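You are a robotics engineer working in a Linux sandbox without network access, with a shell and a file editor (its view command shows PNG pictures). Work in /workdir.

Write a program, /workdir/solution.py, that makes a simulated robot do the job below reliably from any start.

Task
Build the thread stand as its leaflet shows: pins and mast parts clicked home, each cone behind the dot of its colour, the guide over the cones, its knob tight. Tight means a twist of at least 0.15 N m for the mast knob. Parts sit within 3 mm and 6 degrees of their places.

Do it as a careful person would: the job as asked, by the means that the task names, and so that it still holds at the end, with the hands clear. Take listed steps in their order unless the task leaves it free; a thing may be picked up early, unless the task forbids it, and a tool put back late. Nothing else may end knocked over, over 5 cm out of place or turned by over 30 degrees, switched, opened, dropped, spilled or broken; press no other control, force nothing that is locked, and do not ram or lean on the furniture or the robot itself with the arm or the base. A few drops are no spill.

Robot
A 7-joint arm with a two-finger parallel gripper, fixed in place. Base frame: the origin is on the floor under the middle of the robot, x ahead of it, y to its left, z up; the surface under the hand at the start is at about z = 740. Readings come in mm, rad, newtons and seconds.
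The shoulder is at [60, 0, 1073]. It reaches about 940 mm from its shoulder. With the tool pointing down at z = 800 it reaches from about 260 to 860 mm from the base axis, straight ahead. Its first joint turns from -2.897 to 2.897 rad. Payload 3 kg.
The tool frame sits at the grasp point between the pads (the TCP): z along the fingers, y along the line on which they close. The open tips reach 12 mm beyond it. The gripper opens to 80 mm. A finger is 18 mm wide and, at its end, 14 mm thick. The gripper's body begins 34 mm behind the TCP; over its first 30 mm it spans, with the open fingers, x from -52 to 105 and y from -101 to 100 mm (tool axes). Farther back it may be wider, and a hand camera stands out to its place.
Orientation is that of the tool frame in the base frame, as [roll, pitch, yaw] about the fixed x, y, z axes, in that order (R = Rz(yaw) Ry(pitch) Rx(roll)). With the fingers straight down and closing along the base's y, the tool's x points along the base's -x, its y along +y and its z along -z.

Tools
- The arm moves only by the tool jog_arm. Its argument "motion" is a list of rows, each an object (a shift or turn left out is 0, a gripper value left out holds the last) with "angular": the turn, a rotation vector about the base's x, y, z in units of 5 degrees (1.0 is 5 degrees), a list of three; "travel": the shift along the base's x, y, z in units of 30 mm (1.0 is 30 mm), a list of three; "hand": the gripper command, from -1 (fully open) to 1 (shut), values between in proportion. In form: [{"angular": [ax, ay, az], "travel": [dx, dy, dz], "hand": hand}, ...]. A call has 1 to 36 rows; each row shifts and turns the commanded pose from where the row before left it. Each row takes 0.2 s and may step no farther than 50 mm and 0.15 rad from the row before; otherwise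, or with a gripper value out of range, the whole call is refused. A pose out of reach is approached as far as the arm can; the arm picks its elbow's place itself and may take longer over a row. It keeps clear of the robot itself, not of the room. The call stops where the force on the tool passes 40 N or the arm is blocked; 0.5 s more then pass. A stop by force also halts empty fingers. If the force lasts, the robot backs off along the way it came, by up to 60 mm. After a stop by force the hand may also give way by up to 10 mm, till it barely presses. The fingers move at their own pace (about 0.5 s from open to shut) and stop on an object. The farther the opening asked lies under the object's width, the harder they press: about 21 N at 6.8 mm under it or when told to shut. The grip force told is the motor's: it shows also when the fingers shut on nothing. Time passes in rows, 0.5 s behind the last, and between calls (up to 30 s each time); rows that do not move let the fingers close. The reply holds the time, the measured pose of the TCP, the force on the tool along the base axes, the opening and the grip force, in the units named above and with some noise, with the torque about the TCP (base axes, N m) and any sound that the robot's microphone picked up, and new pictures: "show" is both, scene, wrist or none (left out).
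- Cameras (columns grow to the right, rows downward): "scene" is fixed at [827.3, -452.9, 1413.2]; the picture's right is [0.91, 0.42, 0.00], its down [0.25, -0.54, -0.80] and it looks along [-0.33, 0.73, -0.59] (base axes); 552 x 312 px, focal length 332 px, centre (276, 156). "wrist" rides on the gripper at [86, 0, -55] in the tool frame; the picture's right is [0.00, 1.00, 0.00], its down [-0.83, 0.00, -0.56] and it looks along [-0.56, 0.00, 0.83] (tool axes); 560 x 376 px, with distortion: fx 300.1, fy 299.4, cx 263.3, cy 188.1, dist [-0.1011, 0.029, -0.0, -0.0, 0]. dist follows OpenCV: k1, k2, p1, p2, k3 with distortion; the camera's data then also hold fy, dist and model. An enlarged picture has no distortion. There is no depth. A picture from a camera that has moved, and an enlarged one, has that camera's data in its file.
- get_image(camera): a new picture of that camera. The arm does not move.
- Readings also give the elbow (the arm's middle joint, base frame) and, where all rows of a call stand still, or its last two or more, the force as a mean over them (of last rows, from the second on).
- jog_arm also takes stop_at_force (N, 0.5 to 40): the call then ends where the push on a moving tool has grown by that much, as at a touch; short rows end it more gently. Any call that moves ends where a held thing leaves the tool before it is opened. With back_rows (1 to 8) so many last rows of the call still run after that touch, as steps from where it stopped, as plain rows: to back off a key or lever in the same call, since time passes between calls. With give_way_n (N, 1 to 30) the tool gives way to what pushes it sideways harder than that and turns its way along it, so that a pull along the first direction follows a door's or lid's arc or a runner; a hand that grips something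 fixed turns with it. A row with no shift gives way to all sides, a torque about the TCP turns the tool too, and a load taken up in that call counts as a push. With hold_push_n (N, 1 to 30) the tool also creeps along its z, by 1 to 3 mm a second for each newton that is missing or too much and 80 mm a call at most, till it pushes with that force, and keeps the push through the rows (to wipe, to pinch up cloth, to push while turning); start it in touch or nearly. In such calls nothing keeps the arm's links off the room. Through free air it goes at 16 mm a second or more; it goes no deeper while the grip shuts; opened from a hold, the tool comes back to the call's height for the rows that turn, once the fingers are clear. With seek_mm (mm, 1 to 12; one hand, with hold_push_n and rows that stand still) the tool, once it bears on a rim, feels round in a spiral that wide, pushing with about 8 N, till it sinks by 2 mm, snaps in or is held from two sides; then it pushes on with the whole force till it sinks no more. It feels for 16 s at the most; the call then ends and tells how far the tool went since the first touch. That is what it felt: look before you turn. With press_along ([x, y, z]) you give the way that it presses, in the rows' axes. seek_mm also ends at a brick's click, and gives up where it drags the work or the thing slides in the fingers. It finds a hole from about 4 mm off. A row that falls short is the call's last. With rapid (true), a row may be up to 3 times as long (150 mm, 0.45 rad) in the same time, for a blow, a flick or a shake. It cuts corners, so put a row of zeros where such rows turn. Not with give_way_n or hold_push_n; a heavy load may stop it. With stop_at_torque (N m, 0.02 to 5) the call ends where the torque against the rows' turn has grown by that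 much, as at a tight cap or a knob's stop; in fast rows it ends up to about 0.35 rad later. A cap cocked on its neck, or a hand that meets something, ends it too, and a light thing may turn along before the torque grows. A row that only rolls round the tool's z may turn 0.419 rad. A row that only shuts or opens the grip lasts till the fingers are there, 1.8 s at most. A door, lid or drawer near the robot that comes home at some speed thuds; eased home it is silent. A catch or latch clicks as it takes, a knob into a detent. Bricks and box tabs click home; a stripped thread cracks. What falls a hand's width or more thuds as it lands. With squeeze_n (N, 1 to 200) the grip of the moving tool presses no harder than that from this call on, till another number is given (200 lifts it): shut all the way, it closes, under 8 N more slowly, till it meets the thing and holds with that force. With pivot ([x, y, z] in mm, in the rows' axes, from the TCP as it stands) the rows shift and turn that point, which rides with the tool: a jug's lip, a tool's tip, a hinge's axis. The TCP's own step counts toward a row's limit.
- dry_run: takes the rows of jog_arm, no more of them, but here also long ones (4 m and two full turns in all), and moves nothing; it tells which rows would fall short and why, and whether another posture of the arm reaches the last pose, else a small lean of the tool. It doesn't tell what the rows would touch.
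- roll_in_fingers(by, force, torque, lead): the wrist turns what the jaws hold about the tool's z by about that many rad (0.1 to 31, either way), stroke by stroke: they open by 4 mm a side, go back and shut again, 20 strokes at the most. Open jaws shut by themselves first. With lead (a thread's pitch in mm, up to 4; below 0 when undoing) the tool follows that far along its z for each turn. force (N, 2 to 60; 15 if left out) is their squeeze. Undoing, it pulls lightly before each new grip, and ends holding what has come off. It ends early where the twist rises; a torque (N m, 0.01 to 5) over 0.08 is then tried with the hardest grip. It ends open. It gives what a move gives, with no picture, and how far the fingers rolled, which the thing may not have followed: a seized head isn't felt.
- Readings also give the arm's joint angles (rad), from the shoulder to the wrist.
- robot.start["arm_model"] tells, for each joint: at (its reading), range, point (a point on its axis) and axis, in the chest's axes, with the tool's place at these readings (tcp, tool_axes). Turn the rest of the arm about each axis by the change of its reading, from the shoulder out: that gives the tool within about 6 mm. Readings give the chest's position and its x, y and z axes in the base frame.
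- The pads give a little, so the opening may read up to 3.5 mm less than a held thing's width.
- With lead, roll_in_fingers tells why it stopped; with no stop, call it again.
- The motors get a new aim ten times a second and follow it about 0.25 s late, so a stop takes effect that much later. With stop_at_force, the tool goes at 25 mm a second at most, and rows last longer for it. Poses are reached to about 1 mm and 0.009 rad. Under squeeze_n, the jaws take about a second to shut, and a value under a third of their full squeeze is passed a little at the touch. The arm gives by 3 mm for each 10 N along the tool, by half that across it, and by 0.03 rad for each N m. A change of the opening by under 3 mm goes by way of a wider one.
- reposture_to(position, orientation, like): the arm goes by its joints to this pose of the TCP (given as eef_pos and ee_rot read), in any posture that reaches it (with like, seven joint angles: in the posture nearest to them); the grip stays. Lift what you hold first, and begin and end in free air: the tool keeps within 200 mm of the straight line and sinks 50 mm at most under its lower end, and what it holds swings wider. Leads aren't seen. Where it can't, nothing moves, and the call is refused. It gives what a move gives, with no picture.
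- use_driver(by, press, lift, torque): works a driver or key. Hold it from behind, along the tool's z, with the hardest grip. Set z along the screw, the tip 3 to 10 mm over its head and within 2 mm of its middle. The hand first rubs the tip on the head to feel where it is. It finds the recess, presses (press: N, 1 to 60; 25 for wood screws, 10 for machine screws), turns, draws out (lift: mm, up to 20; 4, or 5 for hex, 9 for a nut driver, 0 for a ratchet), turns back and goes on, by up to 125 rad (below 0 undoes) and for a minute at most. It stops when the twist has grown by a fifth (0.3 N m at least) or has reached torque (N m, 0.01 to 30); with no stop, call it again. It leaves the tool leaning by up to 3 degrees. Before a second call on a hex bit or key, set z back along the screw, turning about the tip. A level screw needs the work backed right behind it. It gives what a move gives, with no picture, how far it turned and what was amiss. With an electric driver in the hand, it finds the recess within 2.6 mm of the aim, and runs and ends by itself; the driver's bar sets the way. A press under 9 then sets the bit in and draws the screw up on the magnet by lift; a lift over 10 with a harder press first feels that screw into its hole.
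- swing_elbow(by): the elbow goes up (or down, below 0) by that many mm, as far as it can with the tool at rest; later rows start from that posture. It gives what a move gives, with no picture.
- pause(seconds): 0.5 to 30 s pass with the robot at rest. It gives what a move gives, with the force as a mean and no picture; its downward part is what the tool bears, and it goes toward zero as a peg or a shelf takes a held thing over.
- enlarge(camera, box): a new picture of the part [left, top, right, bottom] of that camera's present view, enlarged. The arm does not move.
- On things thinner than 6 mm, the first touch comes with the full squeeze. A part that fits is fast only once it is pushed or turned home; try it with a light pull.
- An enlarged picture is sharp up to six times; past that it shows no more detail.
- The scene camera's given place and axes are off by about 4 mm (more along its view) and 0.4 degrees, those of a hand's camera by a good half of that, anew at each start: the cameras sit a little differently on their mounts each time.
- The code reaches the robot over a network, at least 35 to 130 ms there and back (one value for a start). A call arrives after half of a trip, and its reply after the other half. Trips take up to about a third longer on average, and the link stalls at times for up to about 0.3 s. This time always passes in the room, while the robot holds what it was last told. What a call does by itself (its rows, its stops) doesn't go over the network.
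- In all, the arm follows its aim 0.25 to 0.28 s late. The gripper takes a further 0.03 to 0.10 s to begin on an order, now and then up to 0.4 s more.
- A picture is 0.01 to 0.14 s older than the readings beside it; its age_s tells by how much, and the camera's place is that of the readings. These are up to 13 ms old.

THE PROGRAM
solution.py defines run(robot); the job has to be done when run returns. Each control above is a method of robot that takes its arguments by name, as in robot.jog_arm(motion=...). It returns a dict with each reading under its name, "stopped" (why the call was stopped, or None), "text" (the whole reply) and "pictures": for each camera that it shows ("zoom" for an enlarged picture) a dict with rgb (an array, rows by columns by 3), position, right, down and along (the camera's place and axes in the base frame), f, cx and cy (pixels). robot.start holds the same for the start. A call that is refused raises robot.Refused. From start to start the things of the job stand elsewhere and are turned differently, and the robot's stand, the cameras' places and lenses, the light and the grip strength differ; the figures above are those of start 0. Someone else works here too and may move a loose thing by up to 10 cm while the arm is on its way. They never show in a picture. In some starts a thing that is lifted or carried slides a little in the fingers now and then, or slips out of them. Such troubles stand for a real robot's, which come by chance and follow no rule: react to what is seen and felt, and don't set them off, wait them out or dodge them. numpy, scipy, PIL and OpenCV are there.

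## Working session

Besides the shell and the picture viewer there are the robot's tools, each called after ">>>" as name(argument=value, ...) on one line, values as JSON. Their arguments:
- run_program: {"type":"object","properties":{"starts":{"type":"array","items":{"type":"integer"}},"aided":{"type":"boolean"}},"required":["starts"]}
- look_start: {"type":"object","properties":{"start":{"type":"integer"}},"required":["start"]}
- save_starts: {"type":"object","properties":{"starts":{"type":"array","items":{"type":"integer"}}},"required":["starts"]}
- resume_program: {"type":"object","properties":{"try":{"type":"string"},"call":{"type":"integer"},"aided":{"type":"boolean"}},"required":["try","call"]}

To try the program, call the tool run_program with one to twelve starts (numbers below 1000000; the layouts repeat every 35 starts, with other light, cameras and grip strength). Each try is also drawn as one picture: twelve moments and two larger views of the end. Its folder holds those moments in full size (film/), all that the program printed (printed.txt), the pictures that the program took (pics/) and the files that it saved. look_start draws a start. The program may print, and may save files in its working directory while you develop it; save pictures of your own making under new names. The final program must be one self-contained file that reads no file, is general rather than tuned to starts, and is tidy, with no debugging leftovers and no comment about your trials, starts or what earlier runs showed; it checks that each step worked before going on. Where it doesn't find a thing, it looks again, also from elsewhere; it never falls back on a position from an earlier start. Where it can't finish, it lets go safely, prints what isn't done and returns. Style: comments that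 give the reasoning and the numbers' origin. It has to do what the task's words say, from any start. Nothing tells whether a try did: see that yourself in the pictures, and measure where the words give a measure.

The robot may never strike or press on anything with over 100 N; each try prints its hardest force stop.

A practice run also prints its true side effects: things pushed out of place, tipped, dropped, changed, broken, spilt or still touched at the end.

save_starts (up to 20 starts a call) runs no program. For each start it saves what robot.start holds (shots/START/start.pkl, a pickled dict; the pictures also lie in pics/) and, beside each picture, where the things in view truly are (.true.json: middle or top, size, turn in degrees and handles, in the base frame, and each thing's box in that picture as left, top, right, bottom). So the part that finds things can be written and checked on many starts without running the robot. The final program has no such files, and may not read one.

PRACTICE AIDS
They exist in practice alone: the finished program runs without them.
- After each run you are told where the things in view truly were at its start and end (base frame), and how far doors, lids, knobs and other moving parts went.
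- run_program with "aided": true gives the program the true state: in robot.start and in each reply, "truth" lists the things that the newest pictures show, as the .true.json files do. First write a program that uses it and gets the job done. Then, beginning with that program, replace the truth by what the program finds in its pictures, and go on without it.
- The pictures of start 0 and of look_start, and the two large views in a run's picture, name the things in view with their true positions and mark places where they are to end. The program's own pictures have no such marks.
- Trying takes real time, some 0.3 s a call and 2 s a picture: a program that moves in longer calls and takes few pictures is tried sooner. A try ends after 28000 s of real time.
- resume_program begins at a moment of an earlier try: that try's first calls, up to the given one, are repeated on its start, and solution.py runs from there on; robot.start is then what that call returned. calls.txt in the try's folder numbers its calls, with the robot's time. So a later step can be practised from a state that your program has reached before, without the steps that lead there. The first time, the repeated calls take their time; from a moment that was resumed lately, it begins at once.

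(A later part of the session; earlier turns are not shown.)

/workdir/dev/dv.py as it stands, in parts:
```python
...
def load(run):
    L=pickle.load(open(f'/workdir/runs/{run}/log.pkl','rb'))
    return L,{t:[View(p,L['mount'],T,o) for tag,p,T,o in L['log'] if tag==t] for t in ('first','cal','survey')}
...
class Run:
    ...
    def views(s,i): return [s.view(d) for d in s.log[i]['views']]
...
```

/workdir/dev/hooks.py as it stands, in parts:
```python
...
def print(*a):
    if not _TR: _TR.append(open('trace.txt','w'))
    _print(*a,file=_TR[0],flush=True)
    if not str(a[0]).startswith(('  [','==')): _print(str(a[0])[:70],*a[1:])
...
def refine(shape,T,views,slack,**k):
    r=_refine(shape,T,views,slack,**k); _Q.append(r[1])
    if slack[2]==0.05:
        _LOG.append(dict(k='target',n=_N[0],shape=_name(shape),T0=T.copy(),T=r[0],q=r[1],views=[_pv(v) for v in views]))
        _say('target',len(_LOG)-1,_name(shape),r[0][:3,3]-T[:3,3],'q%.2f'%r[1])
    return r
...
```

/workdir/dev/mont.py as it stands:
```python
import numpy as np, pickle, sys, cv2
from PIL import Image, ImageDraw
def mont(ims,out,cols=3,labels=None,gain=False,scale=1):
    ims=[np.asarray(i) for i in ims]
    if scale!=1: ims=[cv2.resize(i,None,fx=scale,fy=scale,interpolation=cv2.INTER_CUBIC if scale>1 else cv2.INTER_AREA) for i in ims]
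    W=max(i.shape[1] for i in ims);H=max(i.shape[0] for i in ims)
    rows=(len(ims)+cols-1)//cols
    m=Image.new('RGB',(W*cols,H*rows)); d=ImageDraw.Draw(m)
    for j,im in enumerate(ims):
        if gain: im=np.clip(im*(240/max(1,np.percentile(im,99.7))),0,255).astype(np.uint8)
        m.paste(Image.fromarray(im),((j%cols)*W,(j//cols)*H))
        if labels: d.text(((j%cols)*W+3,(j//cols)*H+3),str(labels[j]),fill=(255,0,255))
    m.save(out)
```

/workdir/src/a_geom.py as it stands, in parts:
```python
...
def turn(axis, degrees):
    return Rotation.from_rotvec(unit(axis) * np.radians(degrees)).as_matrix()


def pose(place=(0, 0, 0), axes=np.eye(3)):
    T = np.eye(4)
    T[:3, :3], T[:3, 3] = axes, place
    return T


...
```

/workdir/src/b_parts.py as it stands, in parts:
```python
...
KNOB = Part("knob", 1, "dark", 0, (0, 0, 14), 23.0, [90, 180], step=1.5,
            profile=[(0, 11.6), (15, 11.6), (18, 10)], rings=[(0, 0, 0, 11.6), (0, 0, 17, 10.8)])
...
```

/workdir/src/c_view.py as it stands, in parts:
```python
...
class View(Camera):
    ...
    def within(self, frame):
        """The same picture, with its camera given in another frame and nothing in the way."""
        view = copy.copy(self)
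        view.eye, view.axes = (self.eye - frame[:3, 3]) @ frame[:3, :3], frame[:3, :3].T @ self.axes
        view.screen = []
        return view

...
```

```bash
cd /workdir; t(){ grep -a -n -m1 "$2" runs/013_start$1/trace.txt | cut -d: -f1; }; n=$(t 1 'no free way'); sed -n "$((n-7)),$((n+3))p" runs/013_start1/trace.txt | cut -c1-200; echo ------5; grep -a -A3 -B4 -e 'left the tool' -e 'not where' runs/013_start5/trace.txt | cut -c1-170;  n=$(t 5 '== guide'); sed -n "$((n)),$((n+52))p" runs/013_start5/trace.txt | cut -c1-190
```

```text
  [517 722s] held 151 [71. 71. 72.] foot [-1.3 -0.4 14.2] d [-0.4  0.5  0.4] turn 0.2 w31.4
  [517 722s] target 152 PIN [-0.7 -1.5 -0. ] q0.75
  [528 734s] locate 153 CAP 1 q0.67 [-99.2  -0.5  78.1] d [ 0.7 -0.1 -1.1] tilt 1.1
== cap None cpu 120
  [528 734s] plan 154 cap roll 53 tilt 6 pitch 25 open 44 0.1s
  [531 738s] locate 155 CAP 1 q0.70 [-402.4 -122.7  -25.1] d [-0.5  0.4 -0.6] tilt 30.7
  [531 738s] plan 156 cap roll 59 tilt 6 pitch 25 open 44 0.1s
cap: no free way
  [534 743s] plan 157 cap roll 59 tilt 6 pitch 25 open 44 0.1s
  [537 745s] locate 158 CAP 1 q0.71 [-402.3 -121.5  -26.9] d [ 0.8  0.7 -1.8] tilt 30.4
  [537 745s] plan 159 cap roll 60 tilt 6 pitch 25 open 44 0.1s
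------5
  [280 374s] plan 84 cone holder roll 24 tilt 2 pitch 0 open 44 4.8s
  [283 385s] locate 85 HOLDER 1 q0.70 [483.  -40.1 -32.3] d [-0.4 -0.1  0.5] tilt 0.3
  [283 385s] plan 86 cone holder roll -51 tilt 0 pitch 0 open 44 3.7s
  [286 391s] locate 87 HOLDER 1 q0.00 [483.7 -39.8 -32. ] d [ 0.7 -0.3  0.3] tilt 2.1
cone holder: the cone holder is not where it was
  [298 406s] discover 88 cone holder False 1/1 [(453, -97, -15, 0)] [64, 24, 23, 20] 1s
  [298 406s] plan 89 cone holder roll -96 tilt 0 pitch 0 open 44 3.7s
  [301 415s] locate 90 HOLDER 1 q0.72 [453.4 -96.9 -32. ] d [0.1 0.3 0.5] tilt 0.3
--
  [333 460s] locate 102 CONE 1 q0.86 [-236.3  -21.9  -23.2] d [-0.6  0.2 -0.3] tilt 0.2
  [333 460s] locate 103 CONE 2 q0.82 [-235.6  -21.9  -22.3] d [ 0.5 -0.4  1. ] tilt 0.4
  [333 460s] plan 104 cone roll 64 tilt 0 pitch 0 open 49 0.4s
  [341 469s] held 105 [86. 88. 87.] foot [-0.6  0.5 62.1] d [-0.2  0.6  1.1] turn 0.4 w33.4
  [342 469s] ! jog_arm stopped in row 7: the held thing left the tool; the commanded pose is now the measured one heard: thud at [352.2 355.  965.2] F [ 0.5 -1.2  0. ] w 
cone: stopped in row 7: the held thing left the tool; the commanded pose is now the measured one
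  [354 491s] discover 106 cone False 1/1 [(-232, -25, 15, 0)] [73, 29, 24, 0] 1s
  [354 491s] plan 107 cone roll -62 tilt 0 pitch 0 open 49 0.7s
  [357 497s] locate 108 CONE 1 q0.86 [-232.   -24.7  -23. ] d [ 0.7  0.8 -0.2] tilt 0.4
--
  [360 500s] locate 110 CONE 1 q0.84 [-232.2  -24.7  -23. ] d [-0.2  0.1 -0. ] tilt 0.3
  [360 500s] locate 111 CONE 2 q0.84 [-232.1  -24.7  -22.9] d [ 0.1 -0.1  0.1] tilt 0.4
  [360 500s] plan 112 cone roll 29 tilt 0 pitch 0 open 49 0.7s
  [370 511s] held 113 [83. 84. 79.] foot [-0.6  0.3 61. ] d [-0.1 -0.1  0.4] turn 0.3 w34.8
  [371 511s] ! jog_arm stopped in row 7: the held thing left the tool; the commanded pose is now the measured one  at [343.6 359.  964.1] F [ 0.5 -0.4 -0.6] w 0.0
cone: stopped in row 7: the held thing left the tool; the commanded pose is now the measured one
  [383 533s] discover 114 cone False 1/1 [(-229, -23, 15, 0)] [72, 33, 18, 0] 1s
  [383 533s] plan 115 cone roll -97 tilt 0 pitch 0 open 49 0.4s
  [386 538s] locate 116 CONE 1 q0.84 [-229.1  -22.7  -22.6] d [1.  0.3 0.3] tilt 0.6
== guide None cpu 133
  [683 880s] plan 219 guide roll 21 tilt 1 pitch 0 open 35 0.0s
  [686 885s] locate 220 GUIDE 1 q0.82 [  -1.1 -105.1  -23.6] d [-0.2  0.2  0.3] tilt 0.3
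  [686 885s] plan 221 guide roll 21 tilt 0 pitch 0 open 35 0.0s
  [689 889s] locate 222 GUIDE 1 q0.82 [  -1.5 -104.7  -23.4] d [0.  0.6 0.2] tilt 0.0
  [689 889s] locate 223 GUIDE 2 q0.77 [  -1.5 -105.1  -22.6] d [-0.3 -0.2  0.8] tilt 0.1
  [689 889s] plan 224 guide roll 21 tilt 0 pitch 0 open 35 0.0s
  [697 898s] held 225 [78. 75. 76.] foot [-9.7  0.5 14.4] d [-0.3  0.5  0.7] turn 0.1 w21.2
  [701 902s] held 226 [65. 65. 63.] foot [-9.7  0.4 14.5] d [ 0.  -0.1  0. ] turn 0.1 w21.2
  [701 902s] target 227 EXTENSION [0. 0. 0.] q0.00
  [705 905s] held 228 [68. 68. 68.] foot [-9.8  0.3 14.5] d [-0.1 -0.1 -0. ] turn 0.1 w21.2
  [705 905s] target 229 EXTENSION [0. 0. 0.] q0.00
  [708 909s] press 4 {}  foot [ -0.4  54.3 201.1] F [ 0.6 -0.5 -0.9] 
  [709 912s] press 6 {}  foot [ -0.2  54.2 190.7] F [-0.6 -0.4  5.6] 
  [713 916s] locate 230 GUIDE 1 q0.69 [ -0.3  54.2 190.9] d [0.6 0.2 0.6] tilt 3.7
== knob None cpu 134
  [713 916s] plan 231 knob roll 20 tilt 7 pitch 0 open 37 0.2s
  [716 921s] locate 232 KNOB 1 q0.57 [-155.1 -113.2  -23. ] d [ 0.2 -0.2  0.2] tilt 9.5
  [716 921s] plan 233 knob roll -85 tilt 10 pitch 0 open 37 0.2s
  [719 923s] locate 234 KNOB 1 q0.59 [-156.5 -113.   -23.7] d [-0.9  1.1 -0.8] tilt 5.5
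  [719 923s] locate 235 KNOB 2 q0.57 [-155.4 -113.1  -24.9] d [ 0.8 -0.8 -1.2] tilt 2.9
  [719 923s] plan 236 knob roll -83 tilt 3 pitch 0 open 37 0.2s
  [733 938s] held 237 [13. 40. 40.] foot [-10.8  -0.   18.2] d [-10.7  -0.3   1.8] turn 32.4 w22.7
  [737 943s] held 238 [44. 39. 74.] foot [-5.3 -0.5 18.9] d [ 5.5 -0.5  0.7] turn 36.5 w22.7
  [737 943s] target 239 EXTENSION [-1.   0.5 -0. ] q0.73
  [741 946s] held 240 [74. 36. 73.] foot [-5.2 -0.3 18.4] d [ 0.1  0.2 -0.5] turn 0.2 w22.7
  [741 946s] target 241 EXTENSION [ 1.1 -0.7 -0. ] q0.70
  [744 950s] press 4 {}  foot [ -0.4  54.  206.5] F [-0.6 -1.   1.6] 
knob: it missed its stud
  [750 955s] held 242 [74. 75. 75.] foot [-5.  -0.7 18.4] d [ 0.2 -0.4 -0. ] turn 0.2 w22.7
  [750 955s] target 243 EXTENSION [ 0.1 -0.3  0. ] q0.65
  [754 957s] held 244 [73. 72. 74.] foot [-5.2 -0.5 18.3] d [-0.2  0.2 -0.1] turn 0.1 w22.7
  [754 957s] target 245 EXTENSION [-1.8  1.3 -0. ] q0.54
  [764 968s] press 4 {}  foot [ -1.7  53.9 206.7] F [ 0.1 -0.2  2.7] 
  [765 968s] ! roll_in_fingers the grip shut on nothing heard: thud at [520.8 281.4 993.4] F [-0.2 -0.2  0.2] w 3.9
  [766 985s] ! roll_in_fingers the grip shut on nothing  at [520.9 281.8 994.6] F [-0.1  0.4  0.4] w 0.0
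  [767 986s] ! roll_in_fingers the jaws are shut, and hold nothing  at [520.9 281.8 994.8] F [ 0.1 -0.8  1.6] w 0.0
  [768 988s] ! roll_in_fingers the jaws are shut, and hold nothing  at [520.9 281.8 994.8] F [-1.2 -0.1  0.6] w 0.0
  [769 990s] ! roll_in_fingers the jaws are shut, and hold nothing  at [520.9 281.8 994.8] F [ 0.   0.  -0.3] w 0.0
  [770 992s] ! roll_in_fingers the jaws are shut, and hold nothing  at [520.9 281.8 994.8] F [-0.8  0.4 -0.2] w 0.0
  [771 994s] ! roll_in_fingers the jaws are shut, and hold nothing  at [520.9 281.8 994.8] F [-0.2 -0.9 -0.9] w 0.0
  [772 996s] ! roll_in_fingers the jaws are shut, and hold nothing  at [520.9 281.8 994.8] F [ 0.2 -0.4  0.3] w 0.0
knob: it doesn't get tight
  [784 1016s] discover 246 knob False 0/1 [] [35, 28, 25, 25] 1s
  [784 1016s] discover 247 knob True 1/1 [(-271, -240, -20, 84)] [45, 44, 44, 43] 2s
  [784 1016s] plan 248 knob NONE 0.0s
  [793 1031s] plan 249 knob NONE 0.0s
knob: no knob found that can be taken
  [796 1034s] plan 250 knob NONE 0.0s
  [805 1049s] plan 251 knob NONE 0.0s
knob: no knob found that can be taken
  [808 1053s] plan 252 knob NONE 0.0s
  [817 1070s] plan 253 knob NONE 0.0s
```

```bash
cd /workdir; t(){ grep -a -n -m1 "$2" runs/013_start$1/trace.txt | cut -d: -f1; }; n=$(t 7 'fingers missed'); sed -n "$((n-7)),$((n+9))p" runs/013_start7/trace.txt | cut -c1-170; echo ...; grep -a -e target -e '^==' -e '! ' -e '^c' runs/013_start7/trace.txt | sed -n '/== cone holder/,$p' | cut -c1-210 | head -50; echo ------9;  n=$(t 9 "doesn't show"); sed -n "$((n-12)),$((n+14))p" runs/013_start9/trace.txt | cut -c1-170
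```

```text
== cone holder None cpu 83
  [293 376s] plan 74 cone holder roll 85 tilt 4 pitch 5 open 44 4.7s
  [296 384s] locate 75 HOLDER 1 q0.72 [374.7 -38.1 -22.3] d [-0.2 -0.   1. ] tilt 0.2
  [296 384s] plan 76 cone holder roll 67 tilt 5 pitch 5 open 44 5.1s
  [299 393s] locate 77 HOLDER 1 q0.67 [375.  -37.8 -22.3] d [ 0.4 -0.  -0. ] tilt 0.4
  [299 393s] locate 78 HOLDER 2 q0.67 [374.9 -37.8 -22.6] d [-0.1  0.1 -0.3] tilt 0.2
  [299 393s] plan 79 cone holder roll 68 tilt 5 pitch 5 open 44 4.7s
cone holder: the fingers missed the cone holder
  [311 412s] plan 80 cone holder roll 98 tilt 5 pitch 5 open 44 4.8s
  [314 420s] locate 81 HOLDER 1 q0.00 [374.4 -37.9 -22.6] d [-0.4  0.3 -0. ] tilt 0.4
cone holder: the cone holder is not where it was
  [327 441s] discover 82 cone holder False 1/1 [(347, -130, -5, 1)] [68, 18, 16, 16] 2s
  [327 441s] plan 83 cone holder roll 176 tilt 1 pitch 0 open 44 5.1s
  [330 451s] locate 84 HOLDER 1 q0.72 [ 347.1 -129.7  -22.4] d [-0.1 -0.4 -0.4] tilt 0.4
  [330 451s] plan 85 cone holder roll 100 tilt 0 pitch 0 open 44 3.8s
  [333 457s] locate 86 HOLDER 1 q0.67 [ 347.1 -129.6  -22.4] d [0.1 0.2 0. ] tilt 0.5
  [333 457s] locate 87 HOLDER 2 q0.70 [ 347.  -129.6  -22.5] d [-0.1  0.  -0.2] tilt 0.4
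...
== cone holder None cpu 53
  [240 300s] target 62 PIN [-0.1  0.7  0. ] q0.77
== cone holder None cpu 66
  [279 361s] target 72 PIN [-0.1  0.7  0. ] q0.79
== cone holder None cpu 83
cone holder: the fingers missed the cone holder
cone holder: the cone holder is not where it was
  [347 476s] target 91 PIN [ 0.1 -0.3 -0. ] q0.73
== cone holder None cpu 117
  [376 524s] target 101 PIN [1. 1. 0.] q0.79
== cone 40 cpu 132
  [411 564s] target 111 PIN [ 1.4 -0.8  0. ] q0.72
== cone 100 cpu 134
  [453 612s] target 121 PIN [-0.6 -0.  -0. ] q0.64
== cone -45 cpu 136
  [490 654s] target 131 PIN [ 0.1 -0.1  0. ] q0.62
== cone -171 cpu 139
  [517 691s] target 141 PIN [-0.4 -0.7  0. ] q0.61
== cap None cpu 141
  [548 728s] target 151 PIN [-0.3  0.2  0. ] q0.71
== cap None cpu 142
  [585 767s] target 161 PIN [-0.  -0.6 -0. ] q0.77
== cap None cpu 144
  [625 811s] target 174 PIN [ 0.6 -0.6 -0. ] q0.72
== cap None cpu 146
  [664 854s] target 184 PIN [0.  0.7 0. ] q0.05
  [667 856s] ! jog_arm stopped in row 3: the force on the tool changed by as much as was asked; the commanded pose now lies on the row's line, as far along as the tool got  at [561.3 310.8 891.3] F [ 0.5 -0.1  
cap: it doesn't go over its pin
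  [673 862s] target 186 PIN [-0.3  0.4  0. ] q0.03
  [678 866s] ! jog_arm stopped in row 2: the force on the tool changed by as much as was asked; the commanded pose now lies on the row's line, as far along as the tool got  at [560.3 308.8 891.6] F [-0.5  0.4  
cap: it doesn't go over its pin
  [684 871s] target 188 PIN [-0.1  0.4  0. ] q0.02
  [689 875s] ! jog_arm stopped in row 2: the force on the tool changed by as much as was asked; the commanded pose now lies on the row's line, as far along as the tool got  at [560.7 309.6 891.6] F [-0.2 -0.4  
cap: it doesn't go over its pin
  [695 881s] target 190 PIN [ 0.2  0.2 -0. ] q0.02
  [702 887s] ! jog_arm stopped in row 3: the force on the tool changed by as much as was asked; the commanded pose now lies on the row's line, as far along as the tool got  at [561.5 309.5 891.4] F [0.8 0.6 1.2
cap: it doesn't go over its pin
  [708 892s] target 192 PIN [0.  0.4 0. ] q0.02
  [715 898s] ! jog_arm stopped in row 3: the force on the tool changed by as much as was asked; the commanded pose now lies on the row's line, as far along as the tool got  at [561.1 310.1 891.2] F [-0.1 -0.5  
cap: it doesn't go over its pin
  [721 904s] target 194 PIN [-0.1  1.9  0. ] q0.05
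  [726 908s] ! jog_arm stopped in row 2: the force on the tool changed by as much as was asked; the commanded pose now lies on the row's line, as far along as the tool got  at [561.  310.1 892.5] F [ 0.3 -0.5  
cap: it doesn't go over its pin
  [732 914s] target 196 PIN [ 0.5  0.2 -0. ] q0.03
  [737 918s] ! jog_arm stopped in row 3: the force on the tool changed by as much as was asked; the commanded pose now lies on the row's line, as far along as the tool got  at [560.9 310.1 892.4] F [ 0.  -0.2  
cap: it doesn't go over its pin
------9
  [196 251s] plan 54 cone holder roll 129 tilt 0 pitch 0 open 44 4.2s
  [199 260s] locate 55 HOLDER 1 q0.75 [ 150.3 -164.6  -23.2] d [ 0.2 -0.1 -0.8] tilt 0.3
  [199 260s] plan 56 cone holder roll 82 tilt 0 pitch 0 open 44 5.2s
  [202 269s] locate 57 HOLDER 1 q0.71 [ 150.2 -164.2  -23. ] d [0.2 0.4 0.2] tilt 0.4
  [202 269s] locate 58 HOLDER 2 q0.67 [ 150.3 -164.4  -23.1] d [-0.1 -0.2 -0. ] tilt 0.1
  [202 269s] plan 59 cone holder roll 83 tilt 0 pitch 0 open 44 3.9s
  [212 284s] held 60 [63. 60. 61.] foot [-0.9  0.  21.8] d [-0.7  0.2  0.4] turn 0.3 w30.1
  [218 290s] held 61 [75. 74. 73.] foot [-1.6 -0.1 21.5] d [-0.7 -0.1 -0.3] turn 0.2 w30.1
  [218 290s] target 62 PIN [-2.4  2.9 -0. ] q0.69
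  [227 302s] locate 63 HOLDER 1 q0.73 [-99.3  -0.2   0.7] d [ 1.7 -3.   0.7] tilt 0.3
  [230 306s] locate 64 HOLDER 1 q0.72 [-98.9  -0.1   0.2] d [ 2.  -3.3  0.2] tilt 0.2
  [233 310s] locate 65 HOLDER 1 q0.58 [-99.8  -1.    0.7] d [ 0.7 -3.3  0.8] tilt 4.1
cone holder: it doesn't show in its place
  [245 326s] discover 66 cone holder False 0/1 [] [62, 61, 19, 18] 2s
  [245 326s] discover 67 cone holder True 0/1 [] [25, 23, 21, 19] 4s
  [269 357s] discover 68 cone holder False 0/1 [] [61, 26, 23, 17] 6s
  [269 357s] discover 69 cone holder True 0/1 [] [25, 23, 22, 22] 17s
  [269 357s] plan 70 cone holder roll 73 tilt 0 pitch 0 open 44 4.0s
  [272 386s] locate 71 HOLDER 1 q0.73 [ 314.9 -111.6  -22.7] d [ 0.1  0.4 -0. ] tilt 0.3
  [272 386s] plan 72 cone holder roll 178 tilt 0 pitch 0 open 44 3.7s
  [275 392s] locate 73 HOLDER 1 q0.70 [ 314.6 -111.2  -22.8] d [ 0.1  0.4 -0.2] tilt 0.5
  [275 392s] locate 74 HOLDER 2 q0.70 [ 314.4 -111.7  -23.6] d [-0.5 -0.2 -0.8] tilt 0.4
  [275 392s] plan 75 cone holder roll 181 tilt 0 pitch 0 open 44 4.4s
  [283 405s] held 76 [61. 58. 57.] foot [ 0.3  0.2 21.2] d [-0.1  0.1 -0.5] turn 0.1 w30.2
  [289 413s] held 77 [71. 68. 68.] foot [ 0.2  0.4 21.1] d [-0.1  0.2 -0.1] turn 0.0 w30.2
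  [289 413s] target 78 PIN [ 3.8 -0.9 -0. ] q0.18
  [303 429s] locate 79 HOLDER 1 q0.42 [-100.    -0.3    0.9] d [ 1.1 -2.6  0.9] tilt 4.2
```

```bash
cd /workdir; n=$(grep -a -n '^== cap' runs/013_start7/trace.txt | tail -1 | cut -d: -f1); sed -n "$((n-5)),$((n+11))p" runs/013_start7/trace.txt | cut -c1-150; sed -n '636,664p' runs/013_start7/calls.txt | cut -c1-130; cat > /tmp/c.py <<'E'
exec(open('/workdir/dev/dv.py').read())
R=Run('013_start7')
ims=R.ims(175)+R.ims(177)+R.ims(179)+R.ims(182)+R.ims(183)
R=Run('013_start5')
ims+=R.ims(232)+R.ims(237)+R.ims(238)[:1]
mont(ims,'/workdir/pics/a.png',3,['175','177','179','182','183','183','232','237','238'],scale=1)
E
export OMP_NUM_THREADS=1; python3 /tmp/c.py
```

```text
  [605 790s] plan 171 cap roll -34 tilt 18 pitch 35 open 44 0.4s
  [619 805s] held 172 [72. 66. 68.] foot [ 4.5 -0.3 14.8] d [-0.3 -0.8 -1.2] turn 0.3 w30.8
  [625 811s] held 173 [81. 81. 81.] foot [ 4.8 -0.3 14.6] d [ 0.2 -0.  -0.2] turn 0.1 w30.8
  [625 811s] target 174 PIN [ 0.6 -0.6 -0. ] q0.72
  [636 822s] locate 175 CAP 1 q0.64 [34.9  1.6 79.1] d [ 1.9  1.1 -0.1] tilt 0.5
== cap None cpu 146
  [636 822s] plan 176 cap roll -7 tilt 1 pitch 0 open 44 0.1s
  [639 829s] locate 177 CAP 1 q0.72 [-452.4   68.   -33.5] d [ 0.2 -0.4 -0.4] tilt 2.0
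  [639 829s] plan 178 cap roll 80 tilt 2 pitch 0 open 44 0.2s
  [642 832s] locate 179 CAP 1 q0.69 [-451.9   68.6  -33. ] d [0.7 0.1 0.5] tilt 2.4
  [642 832s] locate 180 CAP 2 q0.69 [-452.5   68.1  -33.8] d [-0.8  0.1 -0.7] tilt 1.8
  [642 832s] plan 181 cap roll 86 tilt 2 pitch 0 open 44 0.2s
  [658 848s] held 182 [70. 18. 14.] foot [-0.7  0.8 14.8] d [-0.5  0.9 -0. ] turn 1.1 w30.4
  [664 854s] held 183 [72. 73. 72.] foot [-0.3  0.2 15.1] d [ 0.4 -0.6  0.3] turn 0.3 w30.3
  [664 854s] target 184 PIN [0.  0.7 0. ] q0.05
  [667 856s] ! jog_arm stopped in row 3: the force on the tool changed by as much as was asked; the commanded pose now lies on the row's line, as far 
cap: it doesn't go over its pin
636 822.0 s enlarge
637 827.7 s jog_arm
638 828.8 s pause
639 828.9 s enlarge
640 830.4 s jog_arm
641 831.5 s pause
642 831.5 s enlarge
643 832.8 s jog_arm
644 833.8 s pause
645 834.6 s jog_arm
646 835.7 s pause
647 836.4 s jog_arm
648 837.5 s pause
649 838.3 s jog_arm
650 839.3 s pause
651 841.2 s jog_arm
652 842.2 s pause
653 843.0 s jog_arm
654 844.1 s pause
655 845.0 s jog_arm
656 846.4 s jog_arm
657 847.5 s pause
658 847.5 s enlarge
659 850.9 s jog_arm
660 851.9 s pause
661 852.7 s jog_arm
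662 853.8 s pause
663 853.8 s enlarge
664 853.9 s enlarge
```

View /workdir/pics/a.png

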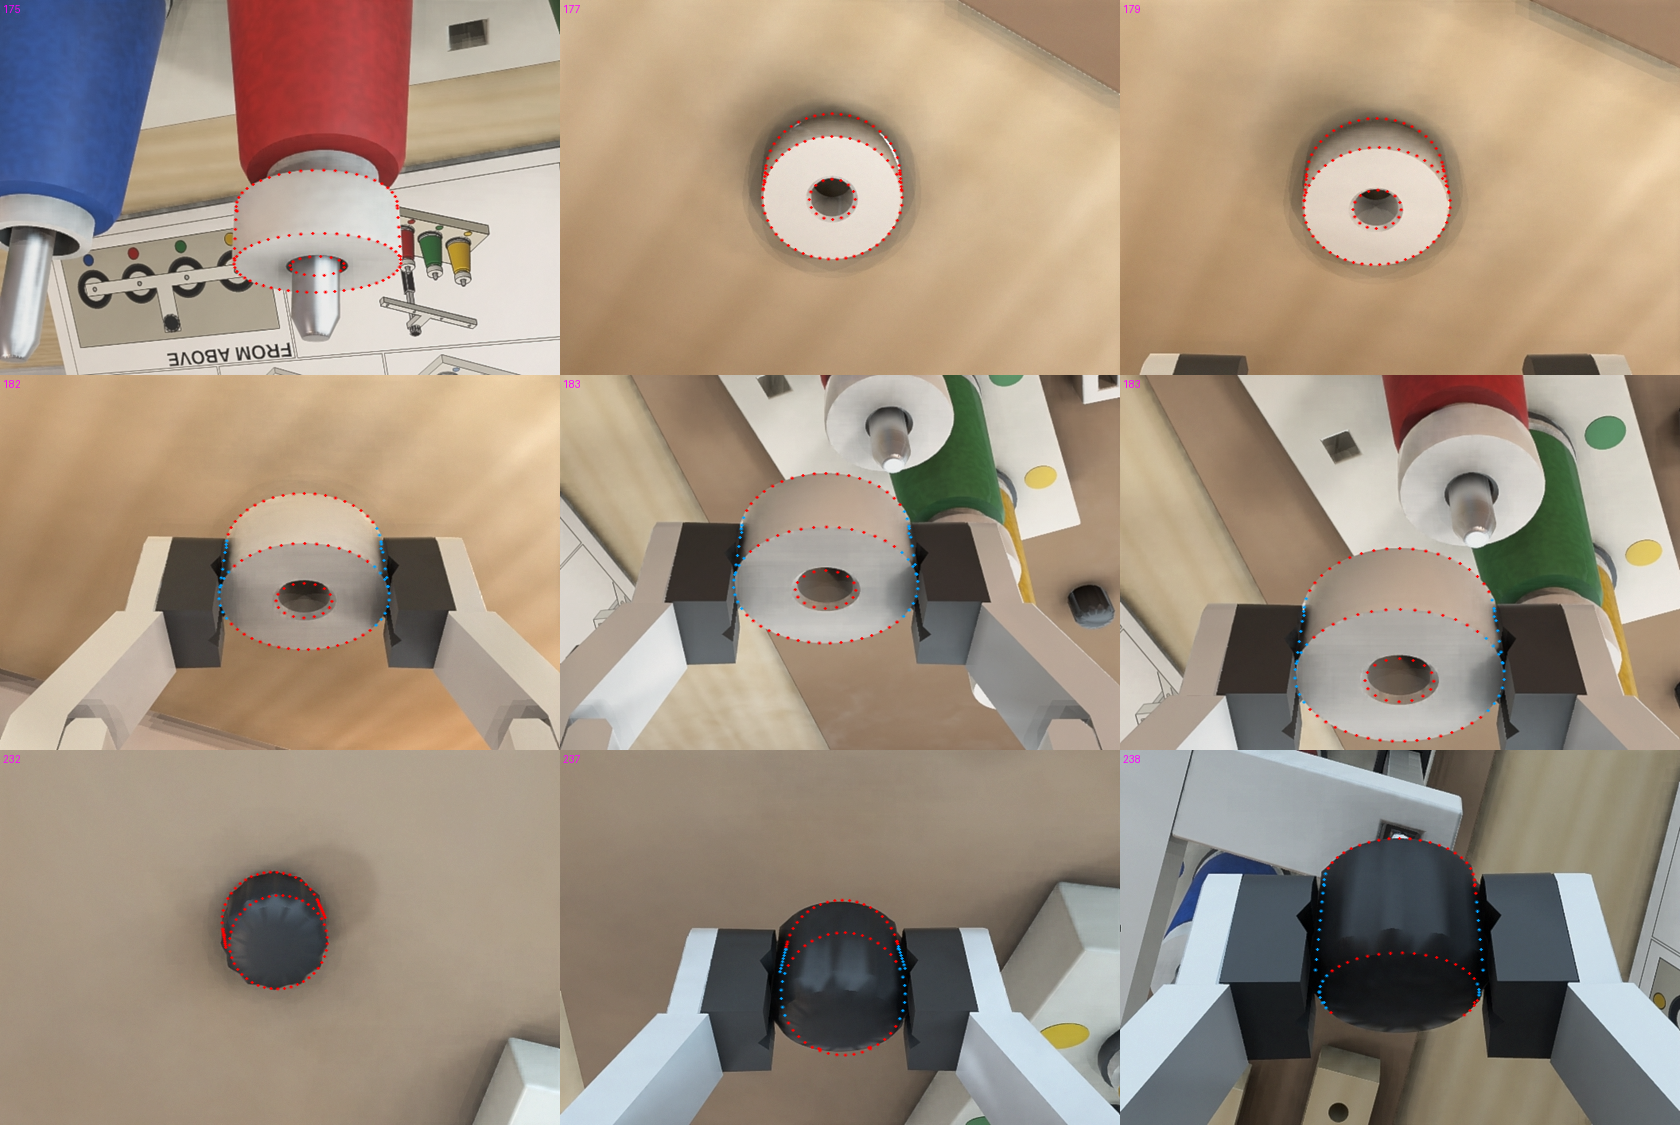

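```bash
cd /workdir; cat > /tmp/c.py <<'E'
exec(open('/workdir/dev/dv.py').read())
R=Run('013_start5')
for i in (237,238,240):
    e=R.log[i]; V=[v.within(e['tool']) for v in R.views(i)]
    for x in (0,-2,-4,-6):
        out=[]
        for z in range(12,25):
            T=pose((x,0,z),turn(X,180)); U,q=refine(KNOB,T,V,(.01,.3,.01,.01,.01,.01),reach=(.7,.5)); out.append(round(100*q))
        print(i,x,out)
R=Run('012_start7'); e=R.log[32]; print(e['T0'][:3,3],e['T'][:3,3])
R=Run('013_start5'); print(R.log[237]['T0'])
E
export OMP_NUM_THREADS=1; python3 /tmp/c.py; python3 -c "
import json,glob
print(json.load(open(glob.glob('/workdir/shots/1/pics/*wrist*.true.json')[0]))['things'][0])"
```

```text
237 0 [19, 49, 26, 20, 12, 16, 18, 10, 8, 13, 13, 13, 14]
237 -2 [19, 14, 22, 56, 27, 14, 13, 14, 11, 9, 11, 13, 14]
237 -4 [18, 13, 16, 13, 34, 35, 23, 15, 15, 16, 14, 17, 15]
237 -6 [17, 18, 16, 13, 20, 26, 47, 35, 20, 19, 21, 17, 15]
238 0 [24, 43, 42, 32, 30, 29, 18, 13, 23, 22, 22, 22, 28]
238 -2 [24, 23, 24, 53, 36, 37, 29, 25, 19, 19, 25, 24, 22]
238 -4 [25, 23, 22, 22, 27, 56, 40, 38, 31, 27, 25, 21, 26]
238 -6 [23, 26, 22, 24, 19, 21, 38, 66, 36, 33, 28, 24, 19]
240 0 [22, 56, 35, 24, 20, 12, 11, 20, 15, 16, 17, 15, 10]
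240 -2 [16, 15, 29, 66, 39, 30, 16, 13, 15, 18, 19, 16, 16]
240 -4 [15, 15, 15, 20, 43, 45, 34, 22, 22, 20, 14, 22, 20]
240 -6 [20, 15, 18, 16, 18, 25, 45, 45, 34, 28, 29, 20, 17]
[ -0.02  -0.1  110.19] [ -0.29   0.36 112.76]
[[-0.71  0.71  0.   -0.11]
 [ 0.71  0.71 -0.    0.26]
 [-0.    0.   -1.   16.41]
 [ 0.    0.    0.    1.  ]]
{'name': 'cone holder', 'centre': [633.0, 60.0, 766.0], 'size': [50.0, 48.0, 34.0], 'yaw': -55.0, 'tilt': 0, 'foot_top_z': [749.0, 783.0], 'box': [44, 216, 79, 248]}
```

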